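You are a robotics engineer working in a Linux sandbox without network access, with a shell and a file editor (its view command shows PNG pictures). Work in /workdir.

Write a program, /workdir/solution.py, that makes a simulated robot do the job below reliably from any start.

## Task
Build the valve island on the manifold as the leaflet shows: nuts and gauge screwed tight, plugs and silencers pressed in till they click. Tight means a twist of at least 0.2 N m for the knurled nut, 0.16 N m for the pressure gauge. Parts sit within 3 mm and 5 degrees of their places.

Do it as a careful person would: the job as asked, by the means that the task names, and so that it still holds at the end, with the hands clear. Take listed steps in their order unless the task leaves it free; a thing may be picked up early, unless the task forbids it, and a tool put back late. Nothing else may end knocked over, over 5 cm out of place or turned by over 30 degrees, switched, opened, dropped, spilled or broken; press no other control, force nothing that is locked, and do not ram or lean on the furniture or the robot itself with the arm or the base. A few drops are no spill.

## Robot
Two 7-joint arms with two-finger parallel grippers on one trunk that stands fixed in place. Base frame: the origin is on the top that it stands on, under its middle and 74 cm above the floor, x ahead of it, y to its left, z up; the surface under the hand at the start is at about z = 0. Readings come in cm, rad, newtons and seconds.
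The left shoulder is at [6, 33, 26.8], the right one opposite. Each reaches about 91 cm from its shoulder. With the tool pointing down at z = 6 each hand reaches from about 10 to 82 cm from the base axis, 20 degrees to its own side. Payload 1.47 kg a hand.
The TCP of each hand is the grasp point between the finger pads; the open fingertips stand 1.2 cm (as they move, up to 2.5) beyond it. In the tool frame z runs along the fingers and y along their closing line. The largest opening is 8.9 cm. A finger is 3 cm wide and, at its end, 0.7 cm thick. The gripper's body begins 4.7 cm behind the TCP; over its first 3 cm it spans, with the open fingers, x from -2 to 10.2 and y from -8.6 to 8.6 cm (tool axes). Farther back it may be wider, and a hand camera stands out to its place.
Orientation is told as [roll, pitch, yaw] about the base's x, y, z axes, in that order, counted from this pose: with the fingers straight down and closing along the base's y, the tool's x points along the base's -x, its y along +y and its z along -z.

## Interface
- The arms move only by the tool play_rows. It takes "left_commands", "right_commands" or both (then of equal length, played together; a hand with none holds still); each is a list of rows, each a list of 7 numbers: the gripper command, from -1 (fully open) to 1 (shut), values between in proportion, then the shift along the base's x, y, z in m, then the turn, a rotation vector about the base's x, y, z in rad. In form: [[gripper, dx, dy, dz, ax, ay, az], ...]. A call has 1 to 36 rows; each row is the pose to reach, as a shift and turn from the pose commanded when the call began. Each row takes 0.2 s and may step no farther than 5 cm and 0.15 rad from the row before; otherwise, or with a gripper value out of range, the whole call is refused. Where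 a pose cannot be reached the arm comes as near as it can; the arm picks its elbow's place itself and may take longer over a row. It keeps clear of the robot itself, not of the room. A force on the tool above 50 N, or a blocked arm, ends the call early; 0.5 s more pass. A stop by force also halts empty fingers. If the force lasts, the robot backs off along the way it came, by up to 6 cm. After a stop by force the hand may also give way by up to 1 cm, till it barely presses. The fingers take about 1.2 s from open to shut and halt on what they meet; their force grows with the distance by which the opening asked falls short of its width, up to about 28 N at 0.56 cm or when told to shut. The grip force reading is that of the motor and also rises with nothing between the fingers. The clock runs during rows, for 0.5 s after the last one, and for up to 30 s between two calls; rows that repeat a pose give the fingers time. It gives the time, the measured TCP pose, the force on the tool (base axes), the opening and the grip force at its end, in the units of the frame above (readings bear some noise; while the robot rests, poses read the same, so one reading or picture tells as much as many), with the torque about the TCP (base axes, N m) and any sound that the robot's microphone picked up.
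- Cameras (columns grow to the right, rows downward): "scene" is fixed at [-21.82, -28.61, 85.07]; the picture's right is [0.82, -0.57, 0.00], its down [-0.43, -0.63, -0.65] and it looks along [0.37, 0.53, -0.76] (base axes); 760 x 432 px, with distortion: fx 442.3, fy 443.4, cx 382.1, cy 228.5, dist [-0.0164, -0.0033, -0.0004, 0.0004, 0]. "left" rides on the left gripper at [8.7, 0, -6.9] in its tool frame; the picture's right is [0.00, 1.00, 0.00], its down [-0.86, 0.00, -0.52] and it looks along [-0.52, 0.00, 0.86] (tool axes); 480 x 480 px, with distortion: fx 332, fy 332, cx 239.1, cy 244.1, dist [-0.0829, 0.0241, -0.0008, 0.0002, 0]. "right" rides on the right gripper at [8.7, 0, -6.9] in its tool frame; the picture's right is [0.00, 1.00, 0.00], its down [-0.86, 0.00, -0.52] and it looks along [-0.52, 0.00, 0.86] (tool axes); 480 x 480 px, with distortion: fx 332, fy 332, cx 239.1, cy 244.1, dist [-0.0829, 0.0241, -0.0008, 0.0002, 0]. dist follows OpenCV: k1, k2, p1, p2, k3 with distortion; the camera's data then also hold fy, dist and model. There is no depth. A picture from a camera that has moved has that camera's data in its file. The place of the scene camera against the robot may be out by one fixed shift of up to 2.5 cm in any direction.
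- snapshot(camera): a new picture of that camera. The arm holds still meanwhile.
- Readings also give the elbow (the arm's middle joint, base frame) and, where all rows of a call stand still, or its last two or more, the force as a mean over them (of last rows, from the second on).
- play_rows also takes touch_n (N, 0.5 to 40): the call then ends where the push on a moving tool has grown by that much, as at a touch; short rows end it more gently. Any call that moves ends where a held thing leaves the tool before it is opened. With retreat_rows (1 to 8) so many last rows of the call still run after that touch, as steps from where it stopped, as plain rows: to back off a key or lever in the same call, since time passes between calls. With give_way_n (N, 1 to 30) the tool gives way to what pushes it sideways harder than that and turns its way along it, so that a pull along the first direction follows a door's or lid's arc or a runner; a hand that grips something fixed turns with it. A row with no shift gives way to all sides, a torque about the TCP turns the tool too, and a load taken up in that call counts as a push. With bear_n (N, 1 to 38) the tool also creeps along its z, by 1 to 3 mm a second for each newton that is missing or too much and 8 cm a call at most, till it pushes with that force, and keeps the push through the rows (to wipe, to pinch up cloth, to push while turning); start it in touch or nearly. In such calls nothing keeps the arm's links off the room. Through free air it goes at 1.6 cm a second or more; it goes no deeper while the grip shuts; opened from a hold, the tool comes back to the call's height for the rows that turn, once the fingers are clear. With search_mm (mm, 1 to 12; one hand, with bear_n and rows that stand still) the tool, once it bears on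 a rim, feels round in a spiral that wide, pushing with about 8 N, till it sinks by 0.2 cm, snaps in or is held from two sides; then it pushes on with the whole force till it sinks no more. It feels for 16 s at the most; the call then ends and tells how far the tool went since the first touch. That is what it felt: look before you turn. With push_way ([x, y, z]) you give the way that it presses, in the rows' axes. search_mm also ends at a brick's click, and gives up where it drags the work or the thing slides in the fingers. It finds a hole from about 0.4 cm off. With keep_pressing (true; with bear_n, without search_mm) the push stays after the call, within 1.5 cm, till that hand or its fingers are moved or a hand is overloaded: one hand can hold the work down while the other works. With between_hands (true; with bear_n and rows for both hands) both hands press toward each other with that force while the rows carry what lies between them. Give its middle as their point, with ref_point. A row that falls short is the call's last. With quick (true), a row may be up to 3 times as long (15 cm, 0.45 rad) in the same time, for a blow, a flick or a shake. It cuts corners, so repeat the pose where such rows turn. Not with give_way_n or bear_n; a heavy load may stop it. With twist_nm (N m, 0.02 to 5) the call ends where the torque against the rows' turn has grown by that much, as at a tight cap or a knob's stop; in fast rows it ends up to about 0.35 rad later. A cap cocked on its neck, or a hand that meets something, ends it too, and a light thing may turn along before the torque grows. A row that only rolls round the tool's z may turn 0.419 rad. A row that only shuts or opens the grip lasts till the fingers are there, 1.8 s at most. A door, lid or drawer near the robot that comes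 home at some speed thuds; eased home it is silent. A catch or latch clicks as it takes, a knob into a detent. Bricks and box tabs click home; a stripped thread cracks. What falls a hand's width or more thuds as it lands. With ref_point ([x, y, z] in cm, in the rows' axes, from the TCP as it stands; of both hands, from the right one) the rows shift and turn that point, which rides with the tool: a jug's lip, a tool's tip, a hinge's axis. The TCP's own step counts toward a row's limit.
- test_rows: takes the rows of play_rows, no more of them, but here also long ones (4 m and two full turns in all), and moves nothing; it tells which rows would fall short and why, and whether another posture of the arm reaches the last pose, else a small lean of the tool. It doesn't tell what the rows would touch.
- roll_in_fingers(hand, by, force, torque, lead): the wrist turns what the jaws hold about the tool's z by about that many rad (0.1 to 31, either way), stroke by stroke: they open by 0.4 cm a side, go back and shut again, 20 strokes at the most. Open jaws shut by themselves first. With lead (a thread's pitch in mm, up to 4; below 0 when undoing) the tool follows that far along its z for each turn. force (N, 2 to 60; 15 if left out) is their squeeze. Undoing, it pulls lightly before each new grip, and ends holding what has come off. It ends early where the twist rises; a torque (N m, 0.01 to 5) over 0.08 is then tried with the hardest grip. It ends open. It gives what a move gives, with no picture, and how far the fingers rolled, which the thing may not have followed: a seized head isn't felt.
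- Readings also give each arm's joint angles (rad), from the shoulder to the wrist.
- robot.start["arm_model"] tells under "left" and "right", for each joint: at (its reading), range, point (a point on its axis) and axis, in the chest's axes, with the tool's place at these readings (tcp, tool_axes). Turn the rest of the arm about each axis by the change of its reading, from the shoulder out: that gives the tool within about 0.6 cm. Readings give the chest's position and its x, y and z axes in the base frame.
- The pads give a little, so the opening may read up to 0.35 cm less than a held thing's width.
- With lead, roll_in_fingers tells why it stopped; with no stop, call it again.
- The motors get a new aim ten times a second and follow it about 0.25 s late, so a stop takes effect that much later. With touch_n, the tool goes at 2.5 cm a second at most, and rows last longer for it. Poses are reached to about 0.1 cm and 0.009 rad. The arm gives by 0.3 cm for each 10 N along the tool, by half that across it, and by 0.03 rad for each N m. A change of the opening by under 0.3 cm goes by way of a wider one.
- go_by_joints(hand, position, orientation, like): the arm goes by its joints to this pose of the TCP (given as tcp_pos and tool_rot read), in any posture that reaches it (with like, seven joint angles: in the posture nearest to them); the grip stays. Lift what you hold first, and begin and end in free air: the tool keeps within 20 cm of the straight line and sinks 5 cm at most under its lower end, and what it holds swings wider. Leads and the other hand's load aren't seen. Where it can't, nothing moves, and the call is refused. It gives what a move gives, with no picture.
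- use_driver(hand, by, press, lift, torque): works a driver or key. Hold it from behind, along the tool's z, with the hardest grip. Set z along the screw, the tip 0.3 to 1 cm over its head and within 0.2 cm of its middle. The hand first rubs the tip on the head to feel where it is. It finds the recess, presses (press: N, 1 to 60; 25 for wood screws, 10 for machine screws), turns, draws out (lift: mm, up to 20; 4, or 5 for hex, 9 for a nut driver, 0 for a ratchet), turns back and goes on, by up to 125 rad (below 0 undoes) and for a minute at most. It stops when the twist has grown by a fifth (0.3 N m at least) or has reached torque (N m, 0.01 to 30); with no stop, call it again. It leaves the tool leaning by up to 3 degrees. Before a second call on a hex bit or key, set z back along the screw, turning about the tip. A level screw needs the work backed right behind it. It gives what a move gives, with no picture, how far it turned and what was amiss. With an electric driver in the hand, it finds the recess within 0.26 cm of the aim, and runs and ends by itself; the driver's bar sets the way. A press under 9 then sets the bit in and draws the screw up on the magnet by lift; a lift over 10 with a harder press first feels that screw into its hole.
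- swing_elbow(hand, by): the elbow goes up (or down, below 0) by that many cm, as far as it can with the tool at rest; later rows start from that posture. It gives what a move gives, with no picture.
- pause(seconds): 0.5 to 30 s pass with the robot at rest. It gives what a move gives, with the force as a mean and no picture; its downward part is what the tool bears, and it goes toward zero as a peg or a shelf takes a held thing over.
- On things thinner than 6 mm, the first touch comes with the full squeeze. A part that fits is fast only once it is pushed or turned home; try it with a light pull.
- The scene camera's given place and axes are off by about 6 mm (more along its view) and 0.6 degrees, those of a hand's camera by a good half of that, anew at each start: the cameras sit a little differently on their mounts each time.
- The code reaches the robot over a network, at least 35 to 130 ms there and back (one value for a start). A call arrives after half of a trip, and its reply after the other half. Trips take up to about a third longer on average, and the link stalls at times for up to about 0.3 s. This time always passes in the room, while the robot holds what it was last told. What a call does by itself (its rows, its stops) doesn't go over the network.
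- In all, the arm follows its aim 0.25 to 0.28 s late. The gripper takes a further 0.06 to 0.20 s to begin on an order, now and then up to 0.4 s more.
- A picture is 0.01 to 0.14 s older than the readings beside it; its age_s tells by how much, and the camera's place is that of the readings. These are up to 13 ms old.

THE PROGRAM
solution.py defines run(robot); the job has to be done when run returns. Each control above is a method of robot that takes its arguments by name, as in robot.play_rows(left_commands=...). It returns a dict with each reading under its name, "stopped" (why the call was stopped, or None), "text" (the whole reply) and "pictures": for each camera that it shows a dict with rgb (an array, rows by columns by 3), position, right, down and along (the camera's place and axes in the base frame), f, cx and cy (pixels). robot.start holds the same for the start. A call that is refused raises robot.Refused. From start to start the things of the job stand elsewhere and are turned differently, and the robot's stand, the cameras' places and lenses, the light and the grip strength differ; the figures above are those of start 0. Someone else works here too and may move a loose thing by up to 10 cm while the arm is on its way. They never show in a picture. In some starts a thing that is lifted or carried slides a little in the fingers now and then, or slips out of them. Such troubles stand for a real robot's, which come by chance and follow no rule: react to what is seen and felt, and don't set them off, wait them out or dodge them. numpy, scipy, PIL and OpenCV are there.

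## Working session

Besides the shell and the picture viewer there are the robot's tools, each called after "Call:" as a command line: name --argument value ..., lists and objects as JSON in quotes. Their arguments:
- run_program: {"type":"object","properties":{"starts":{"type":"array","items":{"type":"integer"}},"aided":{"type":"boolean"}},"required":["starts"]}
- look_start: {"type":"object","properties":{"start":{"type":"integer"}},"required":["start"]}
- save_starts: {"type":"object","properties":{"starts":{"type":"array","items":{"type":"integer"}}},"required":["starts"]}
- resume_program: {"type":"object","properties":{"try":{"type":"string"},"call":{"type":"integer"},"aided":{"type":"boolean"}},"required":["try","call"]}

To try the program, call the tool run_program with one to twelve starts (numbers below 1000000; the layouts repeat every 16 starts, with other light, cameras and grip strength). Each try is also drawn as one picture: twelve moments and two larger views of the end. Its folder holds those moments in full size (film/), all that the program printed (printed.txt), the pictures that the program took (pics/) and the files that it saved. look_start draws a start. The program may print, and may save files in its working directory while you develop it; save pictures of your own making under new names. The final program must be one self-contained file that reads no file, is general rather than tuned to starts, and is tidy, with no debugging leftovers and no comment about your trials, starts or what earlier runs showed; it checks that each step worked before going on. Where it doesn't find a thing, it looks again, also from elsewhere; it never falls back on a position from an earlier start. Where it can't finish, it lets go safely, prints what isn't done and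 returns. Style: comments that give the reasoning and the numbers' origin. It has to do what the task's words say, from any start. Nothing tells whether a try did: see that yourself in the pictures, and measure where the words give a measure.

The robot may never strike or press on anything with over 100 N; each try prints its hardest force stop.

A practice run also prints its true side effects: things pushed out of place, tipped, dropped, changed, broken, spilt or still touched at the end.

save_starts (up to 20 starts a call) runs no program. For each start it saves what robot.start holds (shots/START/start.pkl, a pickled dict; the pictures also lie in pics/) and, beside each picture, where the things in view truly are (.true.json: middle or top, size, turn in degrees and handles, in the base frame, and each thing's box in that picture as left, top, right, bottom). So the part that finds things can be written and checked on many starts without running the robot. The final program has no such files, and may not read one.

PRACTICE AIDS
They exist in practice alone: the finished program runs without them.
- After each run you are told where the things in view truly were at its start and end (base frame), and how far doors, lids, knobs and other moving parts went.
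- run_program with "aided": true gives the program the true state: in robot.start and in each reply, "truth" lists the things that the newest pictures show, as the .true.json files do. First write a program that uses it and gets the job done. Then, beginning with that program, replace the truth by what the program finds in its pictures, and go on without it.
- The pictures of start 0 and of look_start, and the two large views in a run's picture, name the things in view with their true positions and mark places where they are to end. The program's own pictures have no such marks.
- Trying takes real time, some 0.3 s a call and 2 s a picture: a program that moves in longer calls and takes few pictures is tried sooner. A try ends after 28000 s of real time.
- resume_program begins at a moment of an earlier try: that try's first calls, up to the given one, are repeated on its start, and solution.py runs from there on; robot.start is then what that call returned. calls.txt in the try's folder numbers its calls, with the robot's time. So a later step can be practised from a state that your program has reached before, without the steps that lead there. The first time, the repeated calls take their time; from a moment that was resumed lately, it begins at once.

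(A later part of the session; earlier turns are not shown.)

```bash
cd /workdir && cat dev/src/38_edges.py dev/src/39_match.py dev/src/40_room.py dev/src/60_survey.py; cat dev/ev.py
```

```text
# --------------------------------------------------------------------------------------
# Fitting a shape's edges to pictures, which gives its pose to a fraction of a pixel
# --------------------------------------------------------------------------------------
ON_LEVEL = np.diag([1.0, 1.0, 0, 0, 0, 0.3])[[0, 1, 5]]  # what a thing at rest is free to do


def find_edges(picture, points, runs, reach):
    """Seeks the clearest edge within `reach` pixels across each point of a model's edge.

    Returns the directions searched, how far off the edges are, and how clear (0 to 1).
    """
    pixels = picture.project(points)
    along = unit(picture.project(points + 0.01 * runs) - pixels)
    across = along[:, ::-1] * (1, -1)
    steps = np.arange(-reach - 1.5, reach + 1.6, 0.5)
    line = pixels[:, None] + steps[:, None] * across[:, None]
    colours = sum(sample(picture.tones, line + side * along[:, None]) for side in (-1.2, 0, 1.2)) / 3
    slope = np.linalg.norm(colours[:, 4:] - colours[:, :-4], axis=-1)
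    before, here, after, steps = slope[:, :-2], slope[:, 1:-1], slope[:, 2:], steps[3:-3]
    peaks = (here >= before) & (here > after)
    merit = peaks * np.sqrt(here) * np.exp(-0.5 * (steps / reach) ** 2)
    best = np.arange(len(points)), merit.argmax(1)
    bend = np.maximum(2 * here[best] - before[best] - after[best], 1e-6)
    offsets = steps[best[1]] + 0.25 * np.clip((after[best] - before[best]) / bend, -1, 1)
    return across, offsets, peaks[best] * np.clip((here[best] - 0.04) / 0.16, 0, 1)


def fit_edges(shape, pose, pictures, freedom=ON_LEVEL, reaches=(4, 3, 2, 1.5, 1.5)):
    """Moves a pose till the shape's edges lie on the pictures' edges.

    Each row of `freedom` is a likely shift and turn (base axes, about the shape's middle).
    Returns the pose and the share of the edges that the pictures confirm.
    """
    total, support = np.zeros(len(freedom)), 0.0
    for reach in reaches:
        middle, rows = apply(pose, shape.middle), []
        for picture in pictures:
            points, runs, lengths = shape.edges(pose, picture)
            if len(points):
                across, offsets, clear = find_edges(picture, points, runs, reach)
                motions = freedom[:, None, :3] + np.cross(freedom[:, None, 3:], points - middle)
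                flows = (picture.project(points + 0.01 * motions) - picture.project(points)) / 0.01
                spans = np.linalg.norm(picture.project(points + lengths[:, None] * runs)
                                       - picture.project(points), axis=1)
                rows.append(((flows * across).sum(-1).T, offsets, clear, spans))
        if not rows:
            return pose, 0.0
        rates, offsets, clear, spans = (np.concatenate(column) for column in zip(*rows))
        step = np.zeros(len(freedom))
        for tolerance in reach * np.array([0.7, 0.45, 0.3, 0.3]):
            misfit = offsets - rates @ step
            # Errors are shared along an edge: 10 pixels of it count as one reading.
            weights = clear * spans / 10 / (1 + (misfit / tolerance) ** 2) ** 2 / 0.4 ** 2
            step = np.linalg.solve(rates.T @ (weights[:, None] * rates) + np.eye(len(freedom)),
                                   rates.T @ (weights * offsets) - total)
        total += step
        change = step @ freedom
        pose = shift(change[:3]) @ turn_about(middle, change[3:]) @ pose
        support = np.average(clear * (np.abs(offsets - rates @ step) < 0.9), weights=spans + 1e-9)
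    return pose, support


# --------------------------------------------------------------------------------------
# Recognising things by their colours
# --------------------------------------------------------------------------------------
class Evidence:
    """By how much each material explains each pixel better than what is expected there."""

    def __init__(self, picture, expected):
        self.picture = picture
        self.known = known = (expected != UNKNOWN) & (picture.clear > 0)
        present = np.take_along_axis(picture.costs, np.where(known, expected, 0)[..., None], 2)
        self.gains = np.clip(present - picture.costs, -4, 4) * known[..., None]

    def cut_out(self, point, radius, scale):
        """The gains round a point, scaled; and the pixel at that cut-out's corner."""
        half = math.ceil(radius * self.picture.scale_at(point) * scale)
        corner = self.picture.project(point) - half / scale
        size = round((2 * half + 1) / scale)
        left, top = np.clip(np.round(corner + 0.5 - 0.5 / scale), -size, 480).astype(int)
        window = np.zeros((size, size, len(MATERIALS)), np.float32)
        inside = self.gains[max(top, 0):max(top + size, 0), max(left, 0):max(left + size, 0)]
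        window[max(-top, 0):, max(-left, 0):][:inside.shape[0], :inside.shape[1]] = inside
        layers = [cv2.resize(window[..., i:i + 4], (2 * half + 1,) * 2, interpolation=cv2.INTER_AREA)
                  for i in range(0, len(MATERIALS), 4)]
        return np.dstack(layers), corner

    def score(self, shape, pose):
        """What a shape at a pose gains in all (times cm2) and per pixel, and the share in view."""
        picture = self.picture
        canvas = np.full_like(picture.clear, UNKNOWN)
        shape.paint(canvas, pose, picture, shape.materials)
        rows, columns = np.nonzero((canvas != UNKNOWN) & self.known)
        gain = self.gains[rows, columns, canvas[rows, columns]].sum()
        whole = cv2.contourArea(cv2.convexHull(picture.project(apply(pose, shape.corners)).astype(np.float32)))
        return (gain / picture.scale_at(apply(pose, shape.middle)) ** 2, gain / max(len(rows), 1),
                min(len(rows) / max(0.85 * whole, 1), 1.0))

    def match(self, shape, poses, pixel, reach):
        """Slides each of some poses on its level, within `reach` cm of where it shows at a pixel.

        Returns (score, pose) for the best place of each.
        """
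        picture = self.picture
        middles = apply(poses, shape.middle)
        aims = np.array([picture.on_level(pixel, height) for height in middles[:, 2]])
        poses, density = shift(aims - middles) @ poses, picture.scale_at(aims[0])
        scale = min(1.0, 16 / (shape.radius * density))  # 32 pixels across tell enough
        gains, corner = self.cut_out(aims[0], 1.5 * shape.radius + reach, scale)
        size, steps = len(gains), math.ceil(reach * density * scale)
        slides = np.mgrid[-steps:steps + 1, -steps:steps + 1].reshape(2, -1).T
        jumps = (slides @ (size, 1)) * len(MATERIALS)
        found = []
        for pose, aim in zip(poses, aims):
            canvas = np.full((size - 2 * steps,) * 2, UNKNOWN, np.uint8)
            shape.paint(canvas, pose, picture, shape.materials, corner + steps / scale, scale)
            rows, columns = np.nonzero(canvas != UNKNOWN)
            index = ((rows + steps) * size + columns + steps) * len(MATERIALS) + canvas[rows, columns]
            scores = gains.ravel()[jumps[:, None] + index].sum(1)
            there = picture.on_level(pixel + slides[scores.argmax(), ::-1] / scale, aim[2])
            found.append((scores.max() / (scale * density) ** 2, shift(there - aim) @ pose))
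        return found

    def identify(self, pixel, levels, kinds=KINDS):
        """The part that best explains what shows round a pixel, lying on one of these levels."""
        picture, guesses = self.picture, []
        there = picture.on_level(pixel, levels[0] + 1.5)
        density = picture.scale_at(there)
        for kind in kinds:
            # Skip a kind whose own colours could not make a good match, or the best, here.
            shape = kind.shape
            scale = min(1.0, 8 / (shape.radius * density))
            gains = self.cut_out(there, 1.3 * shape.radius, scale)[0][..., shape.materials[:3]]
            bound = np.maximum(gains.max(-1), 0).sum() / (scale * density) ** 2
            if bound > max([0.6 * shape.radius ** 2] + [0.8 * guess[0] for guess in guesses]):
                poses = np.concatenate([shift((0, 0, level)) @ kind.guesses for level in levels])
                found = self.match(shape, poses, pixel, 0.5 * shape.radius + 0.3)
                guesses += [(score, pose, kind) for score, pose in found]
        guesses.sort(key=lambda guess: -guess[0])

        best, tried = (0.0, None), []
        for rough, pose, kind in guesses:
            if len(tried) == 6 or rough < 0.75 * guesses[0][0]:
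                break
            if any(other is kind and np.abs(pose - twin)[:3, :3].max() < 0.3 for other, twin in tried):
                continue
            tried.append((kind, pose))
            reach = max(2.0, 0.25 * density)
            pose, support = fit_edges(kind.shape, pose, [picture], reaches=(reach, 0.7 * reach, 2, 1.5, 1.5))
            total, mean, share = self.score(kind.shape, pose)
            # Parts are mostly upright, which settles the near ties of coarse pictures.
            merit = total * (1 + support) * (1.06 if tilt_of(pose) < 0.01 else 1)
            log('      guess', kind.name, log_pose(pose), 'rough', rough, 'total', total, 'mean', mean, 'share', share, 'sup', support, 'merit', merit) if _VERBOSE else None  #DBG
            if merit > best[0] and mean > 1.3 and share > 0.5 and support > 0.25:
                best = (merit, Part(kind, pose, density * share ** 3))
                best[1].quality = (mean, share, support)  #DBG
        return best[1]

    def surprises(self, pixel_size):
        """Pixels at the middles of the patches that the room does not explain, largest first."""
        odd = (self.gains[..., MATERIAL["metal"]:].max(-1) > 2.5).astype(np.uint8)
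        disc = cv2.getStructuringElement(cv2.MORPH_ELLIPSE, (max(3, int(0.6 / pixel_size) | 1),) * 2)
        _, _, stats, middles = cv2.connectedComponentsWithStats(cv2.morphologyEx(odd, cv2.MORPH_OPEN, disc))
        areas = stats[1:, cv2.CC_STAT_AREA] * pixel_size ** 2
        return [middles[1 + i] for i in np.argsort(-areas) if areas[i] > 1.1]


def find_fixture(shape, yaws, evidences):
    """The pose of a large thing on the table that the pictures together support best."""
    def total(pose):
        return sum(evidence.score(shape, pose)[0] for evidence in evidences)

    candidates = []
    for evidence in evidences:
        likeness = cv2.blur(evidence.gains[..., shape.materials[0]], (61, 61))
        pixel = np.array(np.unravel_index(likeness.argmax(), likeness.shape)[::-1], float)
        if likeness.max() > 0.5:
            for reach in (0.7 * shape.radius, 0.2 * shape.radius):
                pose = max(evidence.match(shape, turn(Z, yaws), pixel, reach), key=lambda m: m[0])[1]
                pixel = evidence.picture.project(apply(pose, shape.middle))
            candidates.append(pose)
    if not candidates:
        return None
    pose = max(candidates, key=total)
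    best = total(pose)
    for step in (4, 2, 1, 1):  # the perspective shifts with the place, so climb in all pictures
        for change in itertools.chain(*[np.vstack([np.eye(3), -np.eye(3)]) * step] * 3):
            trial = pose @ flat(change[0], change[1], 0, change[2] / shape.radius)
            if total(trial) > best:
                pose, best = trial, total(trial)
    pictures = [evidence.picture for evidence in evidences]
    pose, support = fit_edges(shape, pose, pictures, reaches=(8, 5, 3, 2, 2))
    return pose if support > 0.2 else None


# --------------------------------------------------------------------------------------
# What is known of the room
# --------------------------------------------------------------------------------------
MAP_LOW, MAP_HIGH = np.array([-8, -110]), np.array([110, 110])  # the map has cells of 1 cm


class Room:
    """The table, the fixed things on it and the parts, as the pictures have shown them."""

    def __init__(self, right_limit):
        self.bare = np.zeros(MAP_HIGH - MAP_LOW, bool)  # cells seen to be table
        self.low, self.high = np.array([0.0, -40.0]), np.array([62.0, 40.0])  # round the arms' feet
        self.right_limit = right_limit
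        self.manifold = self.plate = self.leaflet = None
        self.parts = []

    def on_table(self, points, margin=0.0):
        return ((points[..., :2] > self.low + margin) & (points[..., :2] < self.high - margin)).all(-1)

    def map_table(self, picture):
        """Widens the known table by what a picture shows of it."""
        pixels, _ = picture.level_view(MAP_LOW, MAP_HIGH, 0, 1)
        like = (np.abs(picture.colours) < (0.5, 0.06, 0.035)).all(-1).astype(np.uint8)
        cells = (sample(like, np.round(pixels)) > 0) & picture.shows(pixels)
        self.bare |= ndimage.binary_opening(cells, np.ones((5, 5)))
        # The floor has the table's colour, so take the edge that several lines across agree on.
        for axis, lines in enumerate((self.bare.T, self.bare)):
            lines = lines[lines.sum(1) > 15]
            if len(lines):
                first, last = lines.argmax(1), lines.shape[1] - 1 - lines[:, ::-1].argmax(1)
                self.low[axis] = min(self.low[axis], MAP_LOW[axis] + np.percentile(first, 35))
                self.high[axis] = max(self.high[axis], MAP_LOW[axis] + np.percentile(last, 65))

    def solids(self, without=()):
        """What the arms have to keep clear of. Walls may stand at the far and the right edge."""
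        solids = FIXED_BODY + [
            Solid.between((-99, -200, -9), (200, 200, 0), 0.12),
            Solid.between((self.high[0], -200, 0), (200, 200, 200), 1.0),
            Solid.between((-99, -200, 0), (200, min(self.right_limit, self.low[1]), 200), 0.0)]
        if self.leaflet is None:  # the tallest thing, 26 cm, may still be anywhere
            return solids + [Solid.between((20, -200, 0), (200, 200, 28), 0.0),
                             Solid.between((-99, -200, 0), (20, 200, 12), 0.0)]
        solids += [Solid.between((0, -21.3, 0), (8, 21.3, 30.2), 0.7, self.leaflet @ CARD),
                   Solid.between((8, -21.3, 0), (19.3, 21.3, 14), 0.7, self.leaflet),
                   Solid.between((0, -21.3, 0), (19.3, 21.3, 0.2), 0.7, self.leaflet)]
        if self.plate is not None:  # pins stand 0.6 cm out of it
            solids.append(Solid.between((-9.5, -10.5, 0), (9.5, 10.5, PLATE_TOP + 0.55), 0.12, self.plate))
        if self.manifold is not None:
            solids += [Solid.between((-5.2, -18, 0), (5.2, 17.6, MANIFOLD_TOP), 0.12, self.manifold),
                       Solid.between((-1.9, -20.4, 0), (1.9, 20, 1.1), 0.15, self.manifold)]
            solids += [Solid.between((STUD_X - 0.4, y - 0.4, 0), (STUD_X + 0.4, y + 0.4, STUD_TOP), 0.15,
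                                     self.manifold, cylinder=True) for y in STATIONS]
        return solids + [part.solid() for part in self.parts if part not in without]

    def expected(self, picture, parts=(), hidden=()):
        """The material that each pixel should show with these parts; unknown on hidden fixtures."""
        canvas = np.where(self.on_table(picture.ground(), 1.5), MATERIAL["table"], UNKNOWN)
        canvas = canvas.astype(np.uint8).repeat(4, 0).repeat(4, 1)
        for shape, pose in ((LEAFLET_SHAPE, self.leaflet), (PLATE_SHAPE, self.plate),
                            (MANIFOLD_SHAPE, self.manifold)):
            if pose is not None:
                values = [UNKNOWN] * len(shape.prisms) if shape in hidden else shape.materials
                shape.paint(canvas, pose, picture, values)
        for part in sorted(parts, key=lambda part: -np.linalg.norm(part.middle - picture.eye)):
            shape = part.kind.shape
            shape.paint(canvas, part.pose, picture, [UNKNOWN] * len(shape.prisms))
        return canvas

    def evidence(self, picture, without=()):
        """Evidence for parts other than the known ones, or for those left out."""
        parts = [part for part in self.parts if part not in without]
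        return Evidence(picture, self.expected(picture, parts, (LEAFLET_SHAPE, MANIFOLD_SHAPE)))

    def levels(self, picture, pixel):
        """The heights on which something that shows at a pixel may lie."""
        if self.plate is None:
            return [0.0]
        inside = -np.max(np.abs(apply(inverse(self.plate), picture.on_level(pixel, 3.0))[:2]) - (9.5, 10.5))
        return [PLATE_TOP] * bool(inside > -1.5) + [0.0] * bool(inside < 2.0)

    def observe(self, picture, afresh=()):
        """Brings the loose parts up to date with a picture: any of them may have been moved."""
        for part in [part for part in self.parts if not part.fitted]:
            pixel, density = picture.project(part.middle), picture.scale_at(part.middle)
            if np.abs(pixel - picture.centre).max() > 240:
                continue
            evidence = self.evidence(picture, [part])
            _, mean, share = evidence.score(part.kind.shape, part.pose)
            sharper = density * share ** 3 > 1.3 * part.sharpness
            if share > 0.6 and (part in afresh or sharper or mean < 1.0):
                found = evidence.identify(pixel, self.levels(picture, pixel))
                if found is not None and found.kind is part.kind:
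                    part.pose, part.sharpness = found.pose, found.sharpness
                    part.quality = found.quality  #DBG
                elif found is not None or mean < 1.0:
                    log('   gone', part.kind.name, part.middle, mean, share)  #DBG
                    self.parts.remove(part)

        tried = []
        while len(tried) < 30:
            evidence = self.evidence(picture)
            size = 1 / picture.scale_at(picture.on_level(picture.centre, 2.0))
            for pixel in evidence.surprises(size):
                if all(np.linalg.norm(pixel - other) * size > 1.0 for other in tried):
                    tried.append(pixel)
                    found = evidence.identify(pixel, self.levels(picture, pixel))
                    if found is not None:
                        log('   new', found.kind.name, found.middle, log_pose(found.pose)[-22:], np.array(found.quality))  #DBG
                        self.parts.append(found)
                        break
            else:
                break


# --------------------------------------------------------------------------------------
# Looking round
# --------------------------------------------------------------------------------------
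# From 52 cm a camera takes in 70 cm of the table, so these points (for the left hand; mirrored
# for the right one) cover all that the arms reach, most of it twice.
LOOKOUTS = np.array([(38, 22, 0), (34, 58, 0), (20, 8, 0)], float)
OVERVIEW_HEIGHT = 52.0


class Cell:
    """The robot with its two hands, and the room round it."""

    def __init__(self, robot):
        self.robot, self.reply = robot, robot.start
        self.hands = self.left, self.right = Hand(self, "left"), Hand(self, "right")
        # A wall may stand close on the right: count on no more room there than the arm takes
        # now, or takes when it is drawn in (13.5 cm from its foot).
        arm = self.right.arm
        taken = (arm.centres(self.right.joints[None])[0, :, 1] - arm.ball[:, 3]).min()
        self.room = Room(min(taken, arm.foot[1] - 13.5))
        self.sweeps = 0

    def take(self, reply):
        self.reply = reply
        return reply

    def sweep(self):
        """Pictures the whole table, each time from other places. Yields (hand, picture)."""
        stray = np.array([math.sin(2.4 * self.sweeps), math.sin(1.7 * self.sweeps), 0]) * 11
        self.sweeps += 1
        for hand in sorted(self.hands, key=lambda hand: (hand.parked, hand.arm.side)):
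            for lookout in LOOKOUTS * (1, hand.arm.side, 1):
                if self.room.on_table(lookout * (1, 0.8, 1)):
                    try:
                        picture = hand.view(lookout + stray, OVERVIEW_HEIGHT, why="over")
                    except Trouble:
                        log('no view', traceback.format_exc()[-150:])  #DBG
                        continue
                    self.room.map_table(picture)
                    yield hand, picture

    def survey(self):
        """Finds the table, the fixed things and the parts, and calibrates the cameras."""
        room = self.room
        for hand in self.hands:
            if hand.pose[2, 3] < 34:  # up over whatever may stand about
                hand.nudge((0, 0, 35 - hand.pose[2, 3]), touch_n=8)
        for hand in sorted(self.hands, key=lambda hand: -hand.pose[1, 3] * hand.arm.side):
            hand.park()

        views, sightings = [], []
        for _ in range(3):
            for hand, picture in self.sweep():
                views.append((hand, picture))
                sightings += self.sighting(hand, picture)
            if sightings:
                self.calibrate(sightings, views)
                self.find_fixtures(views)
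            if all(pose is not None for pose in (room.manifold, room.plate, room.leaflet)):
                break
        if room.manifold is None or room.leaflet is None:
            raise Trouble("the manifold or the leaflet is not to be seen")

        for hand in sorted(self.hands, key=lambda hand: hand.parked):
            good = []
            for attempt in range(7):
                point = apply(room.manifold, (0, 3 * (-1) ** attempt, MANIFOLD_TOP))
                picture = hand.view(point, 27 + 2 * attempt, unlike=good, why="cal")
                views.append((hand, picture))
                for sighting in self.sighting(hand, picture):
                    if agree(sighting[0], room.manifold):
                        sightings.append(sighting)
                        good.append(picture)
                if len(good) == 3:
                    break
        if self.calibrate(sightings, views) > 0.4:
            raise Trouble("the pictures of the manifold do not agree")
        self.find_fixtures(views)
        for hand, picture in views:
            hand.balance(picture)
            room.observe(picture)

    @staticmethod
    def sighting(hand, picture):
        found = find_ports(picture)
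        log('   ports', None if found is None else (len(found[1]), log_pose(found[0])))  #DBG
        return [] if found is None else [(found[0], (hand.name, picture, *found[1:]))]

    def calibrate(self, sightings, views):
        """Settles the manifold's pose and the cameras' mounts on the sightings that agree."""
        groups = [[other for other in sightings if agree(pose, other[0])] for pose, _ in sightings]
        group = max(groups, key=lambda group: sum(len(ports) for _, (_, _, ports, _) in group))
        self.room.manifold, mounts, misfit = calibrate(
            group[-1][0], {hand.name: hand.mount for hand in self.hands}, [seen for _, seen in group])
        for hand in self.hands:
            hand.mount = mounts[hand.name]
        for hand, picture in views:
            picture.pose = picture.tool @ hand.mount
        log('calibrated', len(group), 'of', len(sightings), log_pose(self.room.manifold), 'misfit', misfit, [h.mount[:3, 3] for h in self.hands])  #DBG
        return misfit

    def find_fixtures(self, views):
        room, pictures = self.room, [picture for _, picture in views]
        # The plate is the same either way round; the leaflet faces the robot to be read.
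        for name, shape, yaws in (("plate", PLATE_SHAPE, np.arange(0, math.pi, 0.13)),
                                  ("leaflet", LEAFLET_SHAPE, np.arange(-0.8, 0.81, 0.1))):
            pose = getattr(room, name)
            if pose is None:
                pose = find_fixture(shape, yaws, [Evidence(p, room.expected(p)) for p in pictures])
            else:
                pose = fit_edges(shape, pose, pictures)[0]
            setattr(room, name, pose)
            log(name, None if pose is None else log_pose(pose))  #DBG


def agree(pose, other):
    """Whether two poses are as near as cameras that sit up to 1 cm off would see one thing."""
    by, spin = difference(pose, other)
    return np.linalg.norm(by) < 2.0 and np.linalg.norm(spin) < 0.06


# helpers for offline evaluation
import sys,glob,pickle,time,os; sys.path.insert(0,'/workdir/dev')
from lib import *
import lib
lib._LOG[0]=open('/tmp/ev_log.txt','w')
class Stub: pass
_cells={}
def cell_for(f):
    dd=os.path.dirname(f)
    if dd not in _cells:
        c=Stub(); c.robot=Stub(); c.robot.start=c.reply=pickle.load(open(dd+'/start.pkl','rb')); c.hands=[Hand(c,'left'),Hand(c,'right')]; _cells[dd]=c
    return _cells[dd]
def load(f,mounts=None,mask=True):
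    d=pickle.load(open(f,'rb')); p=dict(d['pic']); p['rgb']=cv2.imdecode(p['rgb'],1); h=d['cam']
    if h=='scene': P=Picture(p,camera_pose(p),np.eye(4))
    else:
        tool=tool_pose(d[h+'_tcp_pos'],*d[h+'_tool_rot'])
        P=Picture(p,tool,inverse(tool)@d['pose'] if mounts is None else mounts[h])
        if mask:
            c=cell_for(f); c.reply=d
            for hd,l in zip(c.hands,d.get('load',[NO_LOAD]*2)): hd.load=l
            c.hands[h=='right'].hide_robot(P)
    P.d=d; P.hand=h; P.truth=d['truth']; P.f=f; return P
def save(name,ims,cols=None,scale=1):
    ims=[cv2.resize(i,None,fx=scale,fy=scale,interpolation=cv2.INTER_CUBIC if scale>1 else cv2.INTER_AREA) if scale!=1 else i for i in ims]
    ims=[np.dstack([i]*3) if i.ndim==2 else i for i in ims]; cols=cols or len(ims)
    H=max(i.shape[0] for i in ims);W=max(i.shape[1] for i in ims)
    ims=[cv2.copyMakeBorder(i,0,H-i.shape[0],0,W-i.shape[1],0) for i in ims]
    while len(ims)%cols: ims.append(ims[0]*0)
    cv2.imwrite(name,np.vstack([np.hstack(ims[i:i+cols]) for i in range(0,len(ims),cols)])[...,::-1])
def load_old(f):
    d=pickle.load(open(f,'rb')); h=d['cam']; tool=tool_pose(d[h+'_tcp_pos'],*d[h+'_tool_rot'])
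    v=np.array({'left':[0.009,-0.054,-0.135,-0.003,0.005,-0.003],'right':[0.447,0.196,0.67,-0.005,-0.002,0.001]}[h])
    m=frame((0,1,0),unit((-.856,0,-.517)),unit((-.517,0,.856)),(8.65,0,-6.93))@shift(v[:3])@turn_by(v[3:])
    P=Picture(d['pictures'][h],tool,m); P.d=d; P.hand=h; P.truth=d.get('truth'); P.f=f; return P
def overlay(P,shape,pose,size=300,span=None,colour=(255,0,255),gain=1.0,txt=None):
    mid=apply(pose,shape.middle); c=P.project(mid); half=span or 1.1*shape.radius*P.focal[0]/np.linalg.norm(mid-P.eye); s=size/2/half
    M=np.array([[s,0,size/2-s*c[0]],[0,s,size/2-s*c[1]]]); im=cv2.warpAffine(P.rgb,M,(size,size),flags=cv2.INTER_CUBIC)
    if gain!=1: im=(255*(im/255.)**(1/gain)).astype(np.uint8)
    pts=shape.edges(pose,P)[0]
    if len(pts):
        for q in P.project(pts)@M[:,:2].T+M[:,2]: cv2.circle(im,tuple(np.round(q*8).astype(int)),5,colour,-1,cv2.LINE_AA,3)
    if txt: cv2.putText(im,txt,(2,12),0,0.42,(255,255,0),1)
    return im
def kind_of(t):
    for k in KINDS:
        w=k.name.split()
        if all(x in t['name'] for x in w): return k
def compare(parts,truth):
    out=[]; used=set()
    for t in truth:
        k=kind_of(t)
        if k is None: continue
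        near=sorted(parts,key=lambda p:np.linalg.norm(p.middle[:2]-t['centre'][:2]))[:1]
        if not near or np.linalg.norm(near[0].middle[:2]-t['centre'][:2])>2: out.append('MISS %s %s'%(k.name,t['centre'])); continue
        p=near[0]; used.add(id(p)); e=p.middle-t['centre']; dy=math.degrees(wrap(yaw_of(p.pose)-math.radians(t['yaw']+90)))
        bad=p.kind is not k or abs(math.degrees(tilt_of(p.pose))-t['tilt'])>10 or (not k.round and t['tilt']<2 and abs(dy)>10) or np.abs(e).max()>0.6
        if bad: out.append('BAD %s as %s e%s dyaw %.0f tilt %.0f/%d'%(k.name,p.kind.name,e,dy,math.degrees(tilt_of(p.pose)),t['tilt']))
    return out+['extra %s %s t%.0f'%(p.kind.name,p.middle,math.degrees(tilt_of(p.pose))) for p in parts if id(p) not in used]
def all_truth(Ps):
    out=[]
    for P in Ps:
        for t in P.truth:
            if not any(u['name']==t['name'] and np.linalg.norm(np.subtract(u['centre'],t['centre']))<0.5 for u in out): out.append(t)
    return out
```

Call:
run_program --starts '[28,29,30,31,32,33,34,35]' --aided true

```text
start 28: the program ran to its end; ended at 128 s after 88 calls; force stops 0; side effects: none; picture: runs/016_start28/film.png
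truly, at the start (base frame, cm): blue lift valve middle [12.8, 2.0, 1.8], turned 77.0 degrees; black coil middle [33.7, 10.4, 1.4], turned 56.0 degrees; gold stroke valve middle [25.0, 18.6, 1.8], turned 7.0 degrees; black coil middle [6.4, 15.8, 1.4], turned 57.0 degrees; gold stroke valve middle [40.7, 6.9, 1.8], turned 2.0 degrees; black coil middle [23.7, 36.6, 1.4], turned -79.0 degrees; blue lift valve middle [41.4, 27.0, 1.8], turned 9.0 degrees; black coil middle [46.1, 35.8, 1.4], turned -80.0 degrees; knurled nut middle [36.0, -39.2, 2.8], turned -91.0 degrees; grey plug middle [37.7, -58.1, 1.6], turned -133.0 degrees; knurled nut middle [27.2, -41.1, 2.8], turned -102.0 degrees; grey plug middle [21.1, -60.9, 1.6], turned 89.0 degrees; knurled nut middle [27.2, -46.5, 2.8], turned -69.0 degrees; grey plug middle [42.1, -50.9, 1.1], turned 128.0 degrees; knurled nut middle [33.6, -51.7, 2.8], turned -109.0 degrees; grey plug middle [34.3, -26.5, 1.6], turned -24.0 degrees
truly, at the end (base frame, cm): blue lift valve middle [12.8, 2.0, 1.8], turned 77.0 degrees; black coil middle [33.7, 10.4, 1.4], turned 56.0 degrees; gold stroke valve middle [25.0, 18.6, 1.8], turned 7.0 degrees; black coil middle [6.4, 15.8, 1.4], turned 57.0 degrees; gold stroke valve middle [40.7, 6.9, 1.8], turned 2.0 degrees; black coil middle [23.7, 36.6, 1.4], turned -79.0 degrees; blue lift valve middle [41.4, 27.0, 1.8], turned 9.0 degrees; black coil middle [46.1, 35.8, 1.4], turned -80.0 degrees; knurled nut middle [36.0, -39.2, 2.8], turned -91.0 degrees; grey plug middle [37.7, -58.1, 1.6], turned -133.0 degrees; knurled nut middle [27.2, -41.1, 2.8], turned -102.0 degrees; grey plug middle [21.1, -60.9, 1.6], turned 89.0 degrees; knurled nut middle [27.2, -46.5, 2.8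], turned -69.0 degrees; grey plug middle [42.1, -50.9, 1.1], turned 128.0 degrees; knurled nut middle [33.6, -51.7, 2.8], turned -109.0 degrees; grey plug middle [34.3, -26.5, 1.6], turned -24.0 degrees

start 29: the program ran to its end; ended at 121 s after 82 calls; force stops 0; side effects: none; picture: runs/016_start29/film.png
truly, at the start (base frame, cm): blue lift valve middle [56.7, 72.1, 1.8], turned 139.0 degrees; black coil middle [47.1, 23.4, 1.4], turned -161.0 degrees; gold stroke valve middle [45.1, 45.7, 1.8], turned -1.0 degrees; black coil middle [19.4, 30.3, 1.4], turned 166.0 degrees; gold stroke valve middle [34.4, 54.0, 1.8], turned 169.0 degrees; black coil middle [19.8, 47.1, 1.4], turned -81.0 degrees; blue lift valve middle [16.5, 68.3, 1.8], turned -34.0 degrees; black coil middle [42.3, 67.1, 1.4], turned 46.0 degrees; knurled nut middle [37.3, -2.1, 2.8], turned -81.0 degrees; grey plug middle [46.8, -3.7, 1.6], turned -112.0 degrees; knurled nut middle [28.2, -5.0, 2.8], turned -92.0 degrees; grey plug middle [24.8, -23.0, 1.6], turned -60.0 degrees; knurled nut middle [38.4, -10.5, 2.8], turned -99.0 degrees; grey plug middle [22.3, -12.9, 1.6], turned -67.0 degrees; knurled nut middle [31.2, -10.4, 2.8], turned -55.0 degrees; grey plug middle [18.1, -0.7, 1.6], turned -93.0 degrees
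truly, at the end (base frame, cm): blue lift valve middle [56.7, 72.1, 1.8], turned 139.0 degrees; black coil middle [47.1, 23.4, 1.4], turned -161.0 degrees; gold stroke valve middle [45.1, 45.7, 1.8], turned -1.0 degrees; black coil middle [19.4, 30.3, 1.4], turned 166.0 degrees; black coil middle [19.8, 47.1, 1.4], turned -81.0 degrees; black coil middle [42.3, 67.1, 1.4], turned 46.0 degrees; knurled nut middle [37.3, -2.1, 2.8], turned -81.0 degrees; grey plug middle [46.8, -3.7, 1.6], turned -112.0 degrees; knurled nut middle [28.2, -5.0, 2.8], turned -92.0 degrees; grey plug middle [24.8, -23.0, 1.6], turned -60.0 degrees; knurled nut middle [38.4, -10.5, 2.8], turned -99.0 degrees; grey plug middle [22.3, -12.9, 1.6], turned -67.0 degrees; knurled nut middle [31.2, -10.4, 2.8], turned -55.0 degrees; grey plug middle [18.1, -0.7, 1.6], turned -93.0 degrees; white silencer middle [20.4, 5.5, 2.3], turned 60.0 degrees; white silencer middle [33.9, -23.6, 2.3], turned -89.0 degrees

start 30: the program ran to its end; ended at 128 s after 83 calls; force stops 0; side effects: none; picture: runs/016_start30/film.png
truly, at the start (base frame, cm): blue lift valve middle [20.3, 29.5, 1.8], turned 89.0 degrees; black coil middle [46.3, 34.4, 1.4], turned -31.0 degrees; gold stroke valve middle [18.0, 66.6, 1.8], turned 178.0 degrees; black coil middle [47.1, 58.0, 1.4], turned -86.0 degrees; gold stroke valve middle [31.4, 63.1, 1.8], turned -98.0 degrees; black coil middle [6.5, 46.7, 1.4], turned -159.0 degrees; blue lift valve middle [31.9, 52.6, 1.8], turned 107.0 degrees; black coil middle [43.7, 72.4, 1.4], turned -103.0 degrees; knurled nut middle [28.0, -6.3, 2.8], turned -85.0 degrees; grey plug middle [21.1, 23.7, 1.6], turned 146.0 degrees; knurled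 nut middle [39.3, -8.7, 2.8], turned -97.0 degrees; grey plug middle [21.8, 9.6, 1.6], turned -140.0 degrees; knurled nut middle [38.8, -13.4, 2.8], turned -83.0 degrees; grey plug middle [45.2, 4.7, 1.1], turned 109.0 degrees; knurled nut middle [32.5, -12.2, 2.8], turned -111.0 degrees; grey plug middle [48.9, -5.7, 1.6], turned 27.0 degrees
truly, at the end (base frame, cm): blue lift valve middle [20.3, 29.5, 1.8], turned 89.0 degrees; black coil middle [46.3, 34.4, 1.4], turned -31.0 degrees; black coil middle [47.1, 58.0, 1.4], turned -86.0 degrees; gold stroke valve middle [31.4, 63.1, 1.8], turned -98.0 degrees; blue lift valve middle [31.9, 52.6, 1.8], turned 107.0 degrees; black coil middle [43.7, 72.4, 1.4], turned -103.0 degrees; knurled nut middle [28.0, -6.3, 2.8], turned -85.0 degrees; grey plug middle [21.1, 23.7, 1.6], turned 146.0 degrees; knurled nut middle [39.3, -8.7, 2.8], turned -97.0 degrees; grey plug middle [21.8, 9.6, 1.6], turned -140.0 degrees; knurled nut middle [38.8, -13.4, 2.8], turned -83.0 degrees; grey plug middle [45.2, 4.7, 1.1], turned 109.0 degrees; knurled nut middle [32.5, -12.2, 2.8], turned -111.0 degrees; grey plug middle [48.9, -5.7, 1.6], turned 27.0 degrees; white silencer middle [54.0, -5.6, 2.3], turned -49.0 degrees; white silencer middle [20.8, 4.0, 2.3], turned -106.0 degrees

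start 31: the program ran to its end; ended at 155 s after 105 calls; force stops 0; side effects: none; picture: runs/016_start31/film.png
truly, at the start (base frame, cm): blue lift valve middle [13.7, -8.6, 1.8], turned -129.0 degrees; black coil middle [47.9, 5.5, 1.4], turned 40.0 degrees; gold stroke valve middle [20.3, 16.0, 1.8], turned -97.0 degrees; black coil middle [52.5, 17.2, 1.4], turned 8.0 degrees; black coil middle [36.4, 17.8, 1.4], turned -161.0 degrees; blue lift valve middle [4.0, 10.3, 1.8], turned -64.0 degrees; black coil middle [16.4, 3.2, 1.4], turned 35.0 degrees; knurled nut middle [24.4, -50.4, 2.8], turned -85.0 degrees; knurled nut middle [33.7, -49.0, 2.8], turned -111.0 degrees; grey plug middle [33.7, -29.3, 1.6], turned -162.0 degrees; knurled nut middle [34.7, -57.4, 2.8], turned -81.0 degrees; grey plug middle [40.4, -32.2, 1.6], turned 55.0 degrees; knurled nut middle [24.3, -55.9, 2.8], turned -80.0 degrees; grey plug middle [45.6, -58.6, 1.6], turned -83.0 degrees; white silencer middle [5.7, -56.4, 2.3], turned 60.0 degrees; white silencer middle [44.1, -67.0, 2.3], turned 140.0 degrees
truly, at the end (base frame, cm): blue lift valve middle [13.7, -8.6, 1.8], turned -129.0 degrees; black coil middle [47.9, 5.5, 1.4], turned 40.0 degrees; gold stroke valve middle [20.3, 16.0, 1.8], turned -97.0 degrees; black coil middle [52.5, 17.2, 1.4], turned 8.0 degrees; gold stroke valve middle [43.9, 31.1, 1.8], turned 163.0 degrees; black coil middle [36.4, 17.8, 1.4], turned -161.0 degrees; blue lift valve middle [4.0, 10.3, 1.8], turned -64.0 degrees; black coil middle [16.4, 3.2, 1.4], turned 35.0 degrees; knurled nut middle [24.4, -50.4, 2.8], turned -85.0 degrees; grey plug middle [18.8, -34.4, 1.6], turned -25.0 degrees; knurled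 nut middle [33.7, -49.0, 2.8], turned -111.0 degrees; grey plug middle [33.7, -29.3, 1.6], turned -162.0 degrees; knurled nut middle [34.7, -57.4, 2.8], turned -81.0 degrees; grey plug middle [40.4, -32.2, 1.6], turned 55.0 degrees; knurled nut middle [24.3, -55.9, 2.8], turned -80.0 degrees; grey plug middle [45.6, -58.6, 1.6], turned -83.0 degrees

start 32: the program ran to its end; ended at 120 s after 83 calls; force stops 0; side effects: none; picture: runs/016_start32/film.png
truly, at the start (base frame, cm): blue lift valve middle [34.8, 36.2, 1.8], turned -104.0 degrees; black coil middle [31.1, 46.7, 1.4], turned 67.0 degrees; gold stroke valve middle [33.1, 24.6, 1.8], turned -4.0 degrees; black coil middle [15.7, 49.9, 1.4], turned -26.0 degrees; gold stroke valve middle [13.2, 71.2, 1.8], turned 139.0 degrees; black coil middle [40.6, 49.0, 1.4], turned -51.0 degrees; blue lift valve middle [6.8, 52.1, 1.8], turned -136.0 degrees; black coil middle [28.0, 65.0, 1.4], turned 53.0 degrees; knurled nut middle [26.2, -1.6, 2.8], turned -75.0 degrees; grey plug middle [8.9, 8.0, 1.6], turned -60.0 degrees; knurled nut middle [19.1, -5.4, 2.8], turned -67.0 degrees; grey plug middle [10.8, -18.4, 1.6], turned 100.0 degrees; knurled nut middle [21.7, -10.3, 2.8], turned -104.0 degrees; grey plug middle [29.0, 11.6, 1.6], turned 61.0 degrees; knurled nut middle [28.4, -10.9, 2.8], turned -122.0 degrees; grey plug middle [40.9, -6.0, 1.6], turned 156.0 degrees
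truly, at the end (base frame, cm): blue lift valve middle [34.8, 36.2, 1.8], turned -104.0 degrees; black coil middle [31.1, 46.7, 1.4], turned 67.0 degrees; gold stroke valve middle [33.1, 24.6, 1.8], turned -4.0 degrees; black coil middle [15.7, 49.9, 1.4], turned -26.0 degrees; gold stroke valve middle [13.2, 71.2, 1.8], turned 139.0 degrees; black coil middle [40.6, 49.0, 1.4], turned -51.0 degrees; blue lift valve middle [6.8, 52.1, 1.8], turned -136.0 degrees; black coil middle [28.0, 65.0, 1.4], turned 53.0 degrees; knurled nut middle [26.2, -1.6, 2.8], turned -75.0 degrees; grey plug middle [8.9, 8.0, 1.6], turned -60.0 degrees; knurled nut middle [19.1, -5.4, 2.8], turned -67.0 degrees; grey plug middle [10.8, -18.4, 1.6], turned 100.0 degrees; knurled nut middle [21.7, -10.3, 2.8], turned -104.0 degrees; grey plug middle [29.0, 11.6, 1.6], turned 61.0 degrees; knurled nut middle [28.4, -10.9, 2.8], turned -122.0 degrees; grey plug middle [40.9, -6.0, 1.6], turned 156.0 degrees

start 33: the program ran to its end; ended at 139 s after 96 calls; force stops 0; side effects: none; picture: runs/016_start33/film.png
truly, at the start (base frame, cm): blue lift valve middle [38.5, -16.0, 1.8], turned 159.0 degrees; black coil middle [35.6, 0.2, 1.4], turned -151.0 degrees; gold stroke valve middle [30.9, 23.5, 1.8], turned -88.0 degrees; black coil middle [42.1, 10.5, 1.4], turned -40.0 degrees; gold stroke valve middle [29.4, 32.8, 1.8], turned -37.0 degrees; black coil middle [49.3, 20.0, 1.4], turned 110.0 degrees; blue lift valve middle [8.8, -7.0, 1.8], turned 164.0 degrees; black coil middle [28.1, 11.4, 1.4], turned 107.0 degrees; grey plug middle [20.2, -67.3, 1.6], turned 166.0 degrees; knurled nut middle [24.2, -53.5, 2.8], turned -100.0 degrees; grey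 plug middle [18.6, -15.3, 1.1], turned -168.0 degrees; knurled nut middle [29.6, -55.1, 2.8], turned -113.0 degrees; grey plug middle [38.6, -39.8, 1.6], turned -21.0 degrees; knurled nut middle [35.3, -55.6, 2.8], turned -81.0 degrees; grey plug middle [41.1, -63.2, 1.6], turned -97.0 degrees; white silencer middle [30.5, -42.6, 2.3], turned 178.0 degrees
truly, at the end (base frame, cm): blue lift valve middle [38.5, -16.0, 1.8], turned 159.0 degrees; black coil middle [35.6, 0.2, 1.4], turned -151.0 degrees; gold stroke valve middle [30.9, 23.5, 1.8], turned -88.0 degrees; black coil middle [42.1, 10.5, 1.4], turned -40.0 degrees; gold stroke valve middle [29.4, 32.8, 1.8], turned -37.0 degrees; black coil middle [49.3, 20.0, 1.4], turned 110.0 degrees; blue lift valve middle [8.8, -7.0, 1.8], turned 164.0 degrees; black coil middle [28.1, 11.4, 1.4], turned 107.0 degrees; knurled nut middle [35.7, -49.9, 2.8], turned -102.0 degrees; grey plug middle [20.2, -67.3, 1.6], turned 166.0 degrees; knurled nut middle [24.2, -53.5, 2.8], turned -100.0 degrees; grey plug middle [18.6, -15.3, 1.1], turned -168.0 degrees; knurled nut middle [29.6, -55.1, 2.8], turned -113.0 degrees; grey plug middle [38.6, -39.8, 1.6], turned -21.0 degrees; knurled nut middle [35.3, -55.6, 2.8], turned -81.0 degrees; grey plug middle [41.1, -63.2, 1.6], turned -97.0 degrees

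start 34: the program ran to its end; ended at 122 s after 79 calls; force stops 0; side effects: none; picture: runs/016_start34/film.png
truly, at the start (base frame, cm): blue lift valve middle [40.9, 2.6, 1.8], turned 91.0 degrees; black coil middle [11.7, -5.4, 1.4], turned -60.0 degrees; gold stroke valve middle [10.3, -19.4, 1.8], turned -13.0 degrees; black coil middle [41.4, -17.7, 1.4], turned -89.0 degrees; gold stroke valve middle [4.6, 12.5, 1.8], turned -176.0 degrees; black coil middle [18.4, 24.7, 1.4], turned 133.0 degrees; blue lift valve middle [50.6, 8.5, 1.8], turned -2.0 degrees; black coil middle [30.3, 33.4, 1.4], turned -93.0 degrees; knurled nut middle [34.7, -49.4, 2.8], turned -95.0 degrees; grey plug middle [41.9, -48.4, 1.8], turned -21.0 degrees; knurled nut middle [28.3, -49.7, 2.8], turned -92.0 degrees; grey plug middle [13.3, -48.6, 1.6], turned 175.0 degrees; knurled nut middle [27.4, -57.4, 2.8], turned -56.0 degrees; grey plug middle [17.7, -68.9, 1.6], turned 85.0 degrees; knurled nut middle [23.2, -49.9, 2.8], turned -93.0 degrees; grey plug middle [40.9, -39.8, 1.6], turned 99.0 degrees
truly, at the end (base frame, cm): blue lift valve middle [40.9, 2.6, 1.8], turned 91.0 degrees; black coil middle [11.7, -5.4, 1.4], turned -60.0 degrees; gold stroke valve middle [10.3, -19.4, 1.8], turned -13.0 degrees; black coil middle [41.4, -17.7, 1.4], turned -89.0 degrees; gold stroke valve middle [4.6, 12.5, 1.8], turned -176.0 degrees; black coil middle [18.4, 24.7, 1.4], turned 133.0 degrees; blue lift valve middle [50.6, 8.5, 1.8], turned -2.0 degrees; black coil middle [30.3, 33.4, 1.4], turned -93.0 degrees; knurled nut middle [34.7, -49.4, 2.8], turned -95.0 degrees; grey plug middle [41.9, -48.4, 1.8], turned -21.0 degrees; knurled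 nut middle [28.3, -49.7, 2.8], turned -92.0 degrees; grey plug middle [13.3, -48.6, 1.6], turned 175.0 degrees; knurled nut middle [27.4, -57.4, 2.8], turned -56.0 degrees; grey plug middle [17.7, -68.9, 1.6], turned 85.0 degrees; knurled nut middle [23.2, -49.9, 2.8], turned -93.0 degrees; grey plug middle [40.9, -39.8, 1.6], turned 99.0 degrees

start 35: the program ran to its end; ended at 142 s after 91 calls; force stops 0; side effects: none; picture: runs/016_start35/film.png
truly, at the start (base frame, cm): blue lift valve middle [38.4, 54.1, 1.8], turned 23.0 degrees; black coil middle [17.4, 26.1, 1.4], turned -60.0 degrees; gold stroke valve middle [39.5, 37.5, 1.8], turned 25.0 degrees; black coil middle [24.5, 42.2, 1.4], turned 163.0 degrees; gold stroke valve middle [18.7, 58.9, 1.8], turned 82.0 degrees; black coil middle [36.7, 70.5, 1.4], turned -148.0 degrees; blue lift valve middle [49.0, 42.2, 1.8], turned -77.0 degrees; black coil middle [54.0, 58.6, 1.4], turned -119.0 degrees; knurled nut middle [37.0, -1.1, 2.8], turned -85.0 degrees; grey plug middle [48.5, -2.5, 1.6], turned -150.0 degrees; knurled nut middle [39.7, -9.8, 2.8], turned -73.0 degrees; grey plug middle [43.6, 17.1, 1.6], turned -33.0 degrees; knurled nut middle [31.7, -3.9, 2.8], turned -105.0 degrees; grey plug middle [40.2, 11.0, 1.6], turned -82.0 degrees; knurled nut middle [34.6, -14.1, 2.8], turned -78.0 degrees; grey plug middle [23.0, -3.2, 1.6], turned 163.0 degrees
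truly, at the end (base frame, cm): blue lift valve middle [38.4, 54.1, 1.8], turned 23.0 degrees; black coil middle [17.4, 26.1, 1.4], turned -60.0 degrees; gold stroke valve middle [39.5, 37.5, 1.8], turned 25.0 degrees; black coil middle [24.5, 42.2, 1.4], turned 163.0 degrees; gold stroke valve middle [18.7, 58.9, 1.8], turned 82.0 degrees; black coil middle [36.7, 70.5, 1.4], turned -148.0 degrees; blue lift valve middle [49.0, 42.2, 1.8], turned -77.0 degrees; black coil middle [54.0, 58.6, 1.4], turned -119.0 degrees; knurled nut middle [37.0, -1.1, 2.8], turned -85.0 degrees; grey plug middle [48.5, -2.5, 1.6], turned -150.0 degrees; knurled nut middle [39.7, -9.8, 2.8], turned -73.0 degrees; grey plug middle [43.6, 17.1, 1.6], turned -33.0 degrees; knurled nut middle [31.7, -3.9, 2.8], turned -105.0 degrees; grey plug middle [40.2, 11.0, 1.6], turned -82.0 degrees; knurled nut middle [34.6, -14.1, 2.8], turned -78.0 degrees; grey plug middle [23.0, -3.2, 1.6], turned 163.0 degrees
```

```bash
cd /workdir && for d in runs/016_*; do echo $d $(ls $d/p*.pkl | wc -l) $(grep -c "no view" $d/log.txt) $(grep -c Traceback $d/log.txt); done; tail -25 runs/016_start28/log.txt | cut -c1-220
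```

```text
runs/016_start28 36 0 0
runs/016_start29 33 0 0
runs/016_start30 33 0 0
runs/016_start31 42 0 0
runs/016_start32 31 0 0
runs/016_start33 40 0 0
runs/016_start34 30 0 0
runs/016_start35 37 0 0
  98.8      l rows2  [18.65, 57.85, 40.79] err [-0.   -0.04 -0.03] F [0.1, 0.1, 0.7] Tz 0.00 op 5.02 0.10 q3,7 0.00 -0.00  
 100.7      r go dq 0.00 [42.62, -42.94, 26.06] err [ 0.03 -0.07  0.03] F [0.1, 0.7, -0.4] Tz 0.01 op 4.99 0.10 q3,7 -0.00 0.29  
 102.4      r go dq 0.01 [18.66, -57.88, 40.82] err [-0.04 -0.01  0.01] F [0.1, 0.3, 0.2] Tz -0.01 op 4.99 0.10 q3,7 0.01 -0.00  
 104.6      l go dq 0.01 [39.38, 28.4, 24.78] err [ 0.01 -0.04 -0.03] F [0.1, 0.1, -0.3] Tz 0.02 op 5.02 0.20 q3,7 -0.00 -1.17  
 106.7      l go dq 0.03 [16.41, 3.35, 9.22] err [-0.09  0.07 -0.05] F [0.7, 0.8, 0.6] Tz 0.02 op 5.02 0.00 q3,7 0.03 -2.34  
 106.7    picture 26 left valve
 108.8      l go dq 0.03 [37.2, 3.79, 10.53] err [-0.01 -0.01  0.02] F [0.5, 0.1, 0.0] Tz 0.03 op 5.02 0.20 q3,7 0.03 -2.56  
 108.8    picture 27 left other
 111.7      l go dq 0.02 [39.29, 1.17, 8.96] err [ 0.06 -0.02  0.  ] F [-0.2, 0.1, 0.6] Tz 0.03 op 5.02 0.10 q3,7 0.02 -0.81  
 111.7    picture 28 left other2
 112.9      l go dq 0.03 [40.88, 4.29, 9.79] err [-0.05  0.03 -0.02] F [-0.3, 0.7, -1.1] Tz 0.03 op 5.02 0.10 q3,7 -0.03 -0.66  
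 112.9    picture 29 left valve
 114.5      l go dq 0.05 [34.04, 10.09, 9.86] err [-0.06  0.05  0.04] F [1.4, -0.4, -0.2] Tz 0.01 op 5.02 0.10 q3,7 -0.05 -0.48  
 114.5    picture 30 left coil
 117.7      l go dq 0.02 [8.07, 14.87, 9.6] err [-0.03  0.02 -0.  ] F [0.5, 0.4, 0.0] Tz 0.03 op 5.02 0.00 q3,7 -0.02 -2.45  
 117.7    picture 31 left coil
 119.3      l go dq 0.03 [24.55, 18.4, 10.2] err [ 0.04  0.03 -0.02] F [0.0, 0.0, 0.2] Tz -0.03 op 5.02 0.10 q3,7 -0.03 -2.47  
 119.3    picture 32 left valve
 121.1      l go dq 0.02 [41.04, 26.63, 10.26] err [0.   0.03 0.04] F [-0.2, 0.1, -1.1] Tz 0.00 op 5.02 0.00 q3,7 -0.02 -2.57  
 121.1    picture 33 left valve
 122.5      l go dq 0.13 [45.95, 35.31, 9.77] err [ 0.03  0.02 -0.05] F [-0.9, 0.6, 0.5] Tz 0.02 op 5.02 0.10 q3,7 -0.13 -2.41  
 122.5    picture 34 left coil
 124.0      l go dq 0.04 [26.58, 39.19, 8.88] err [-0.04 -0.01  0.01] F [0.6, -0.5, 0.6] Tz 0.02 op 5.02 0.10 q3,7 -0.04 -2.92  
 124.0    picture 35 left coil
 128.2      l go dq 0.01 [18.65, 57.86, 40.79] err [-0.   -0.03 -0.03] F [-0.8, 0.1, 0.0] Tz 0.03 op 5.02 0.10 q3,7 0.01 -0.00  
```

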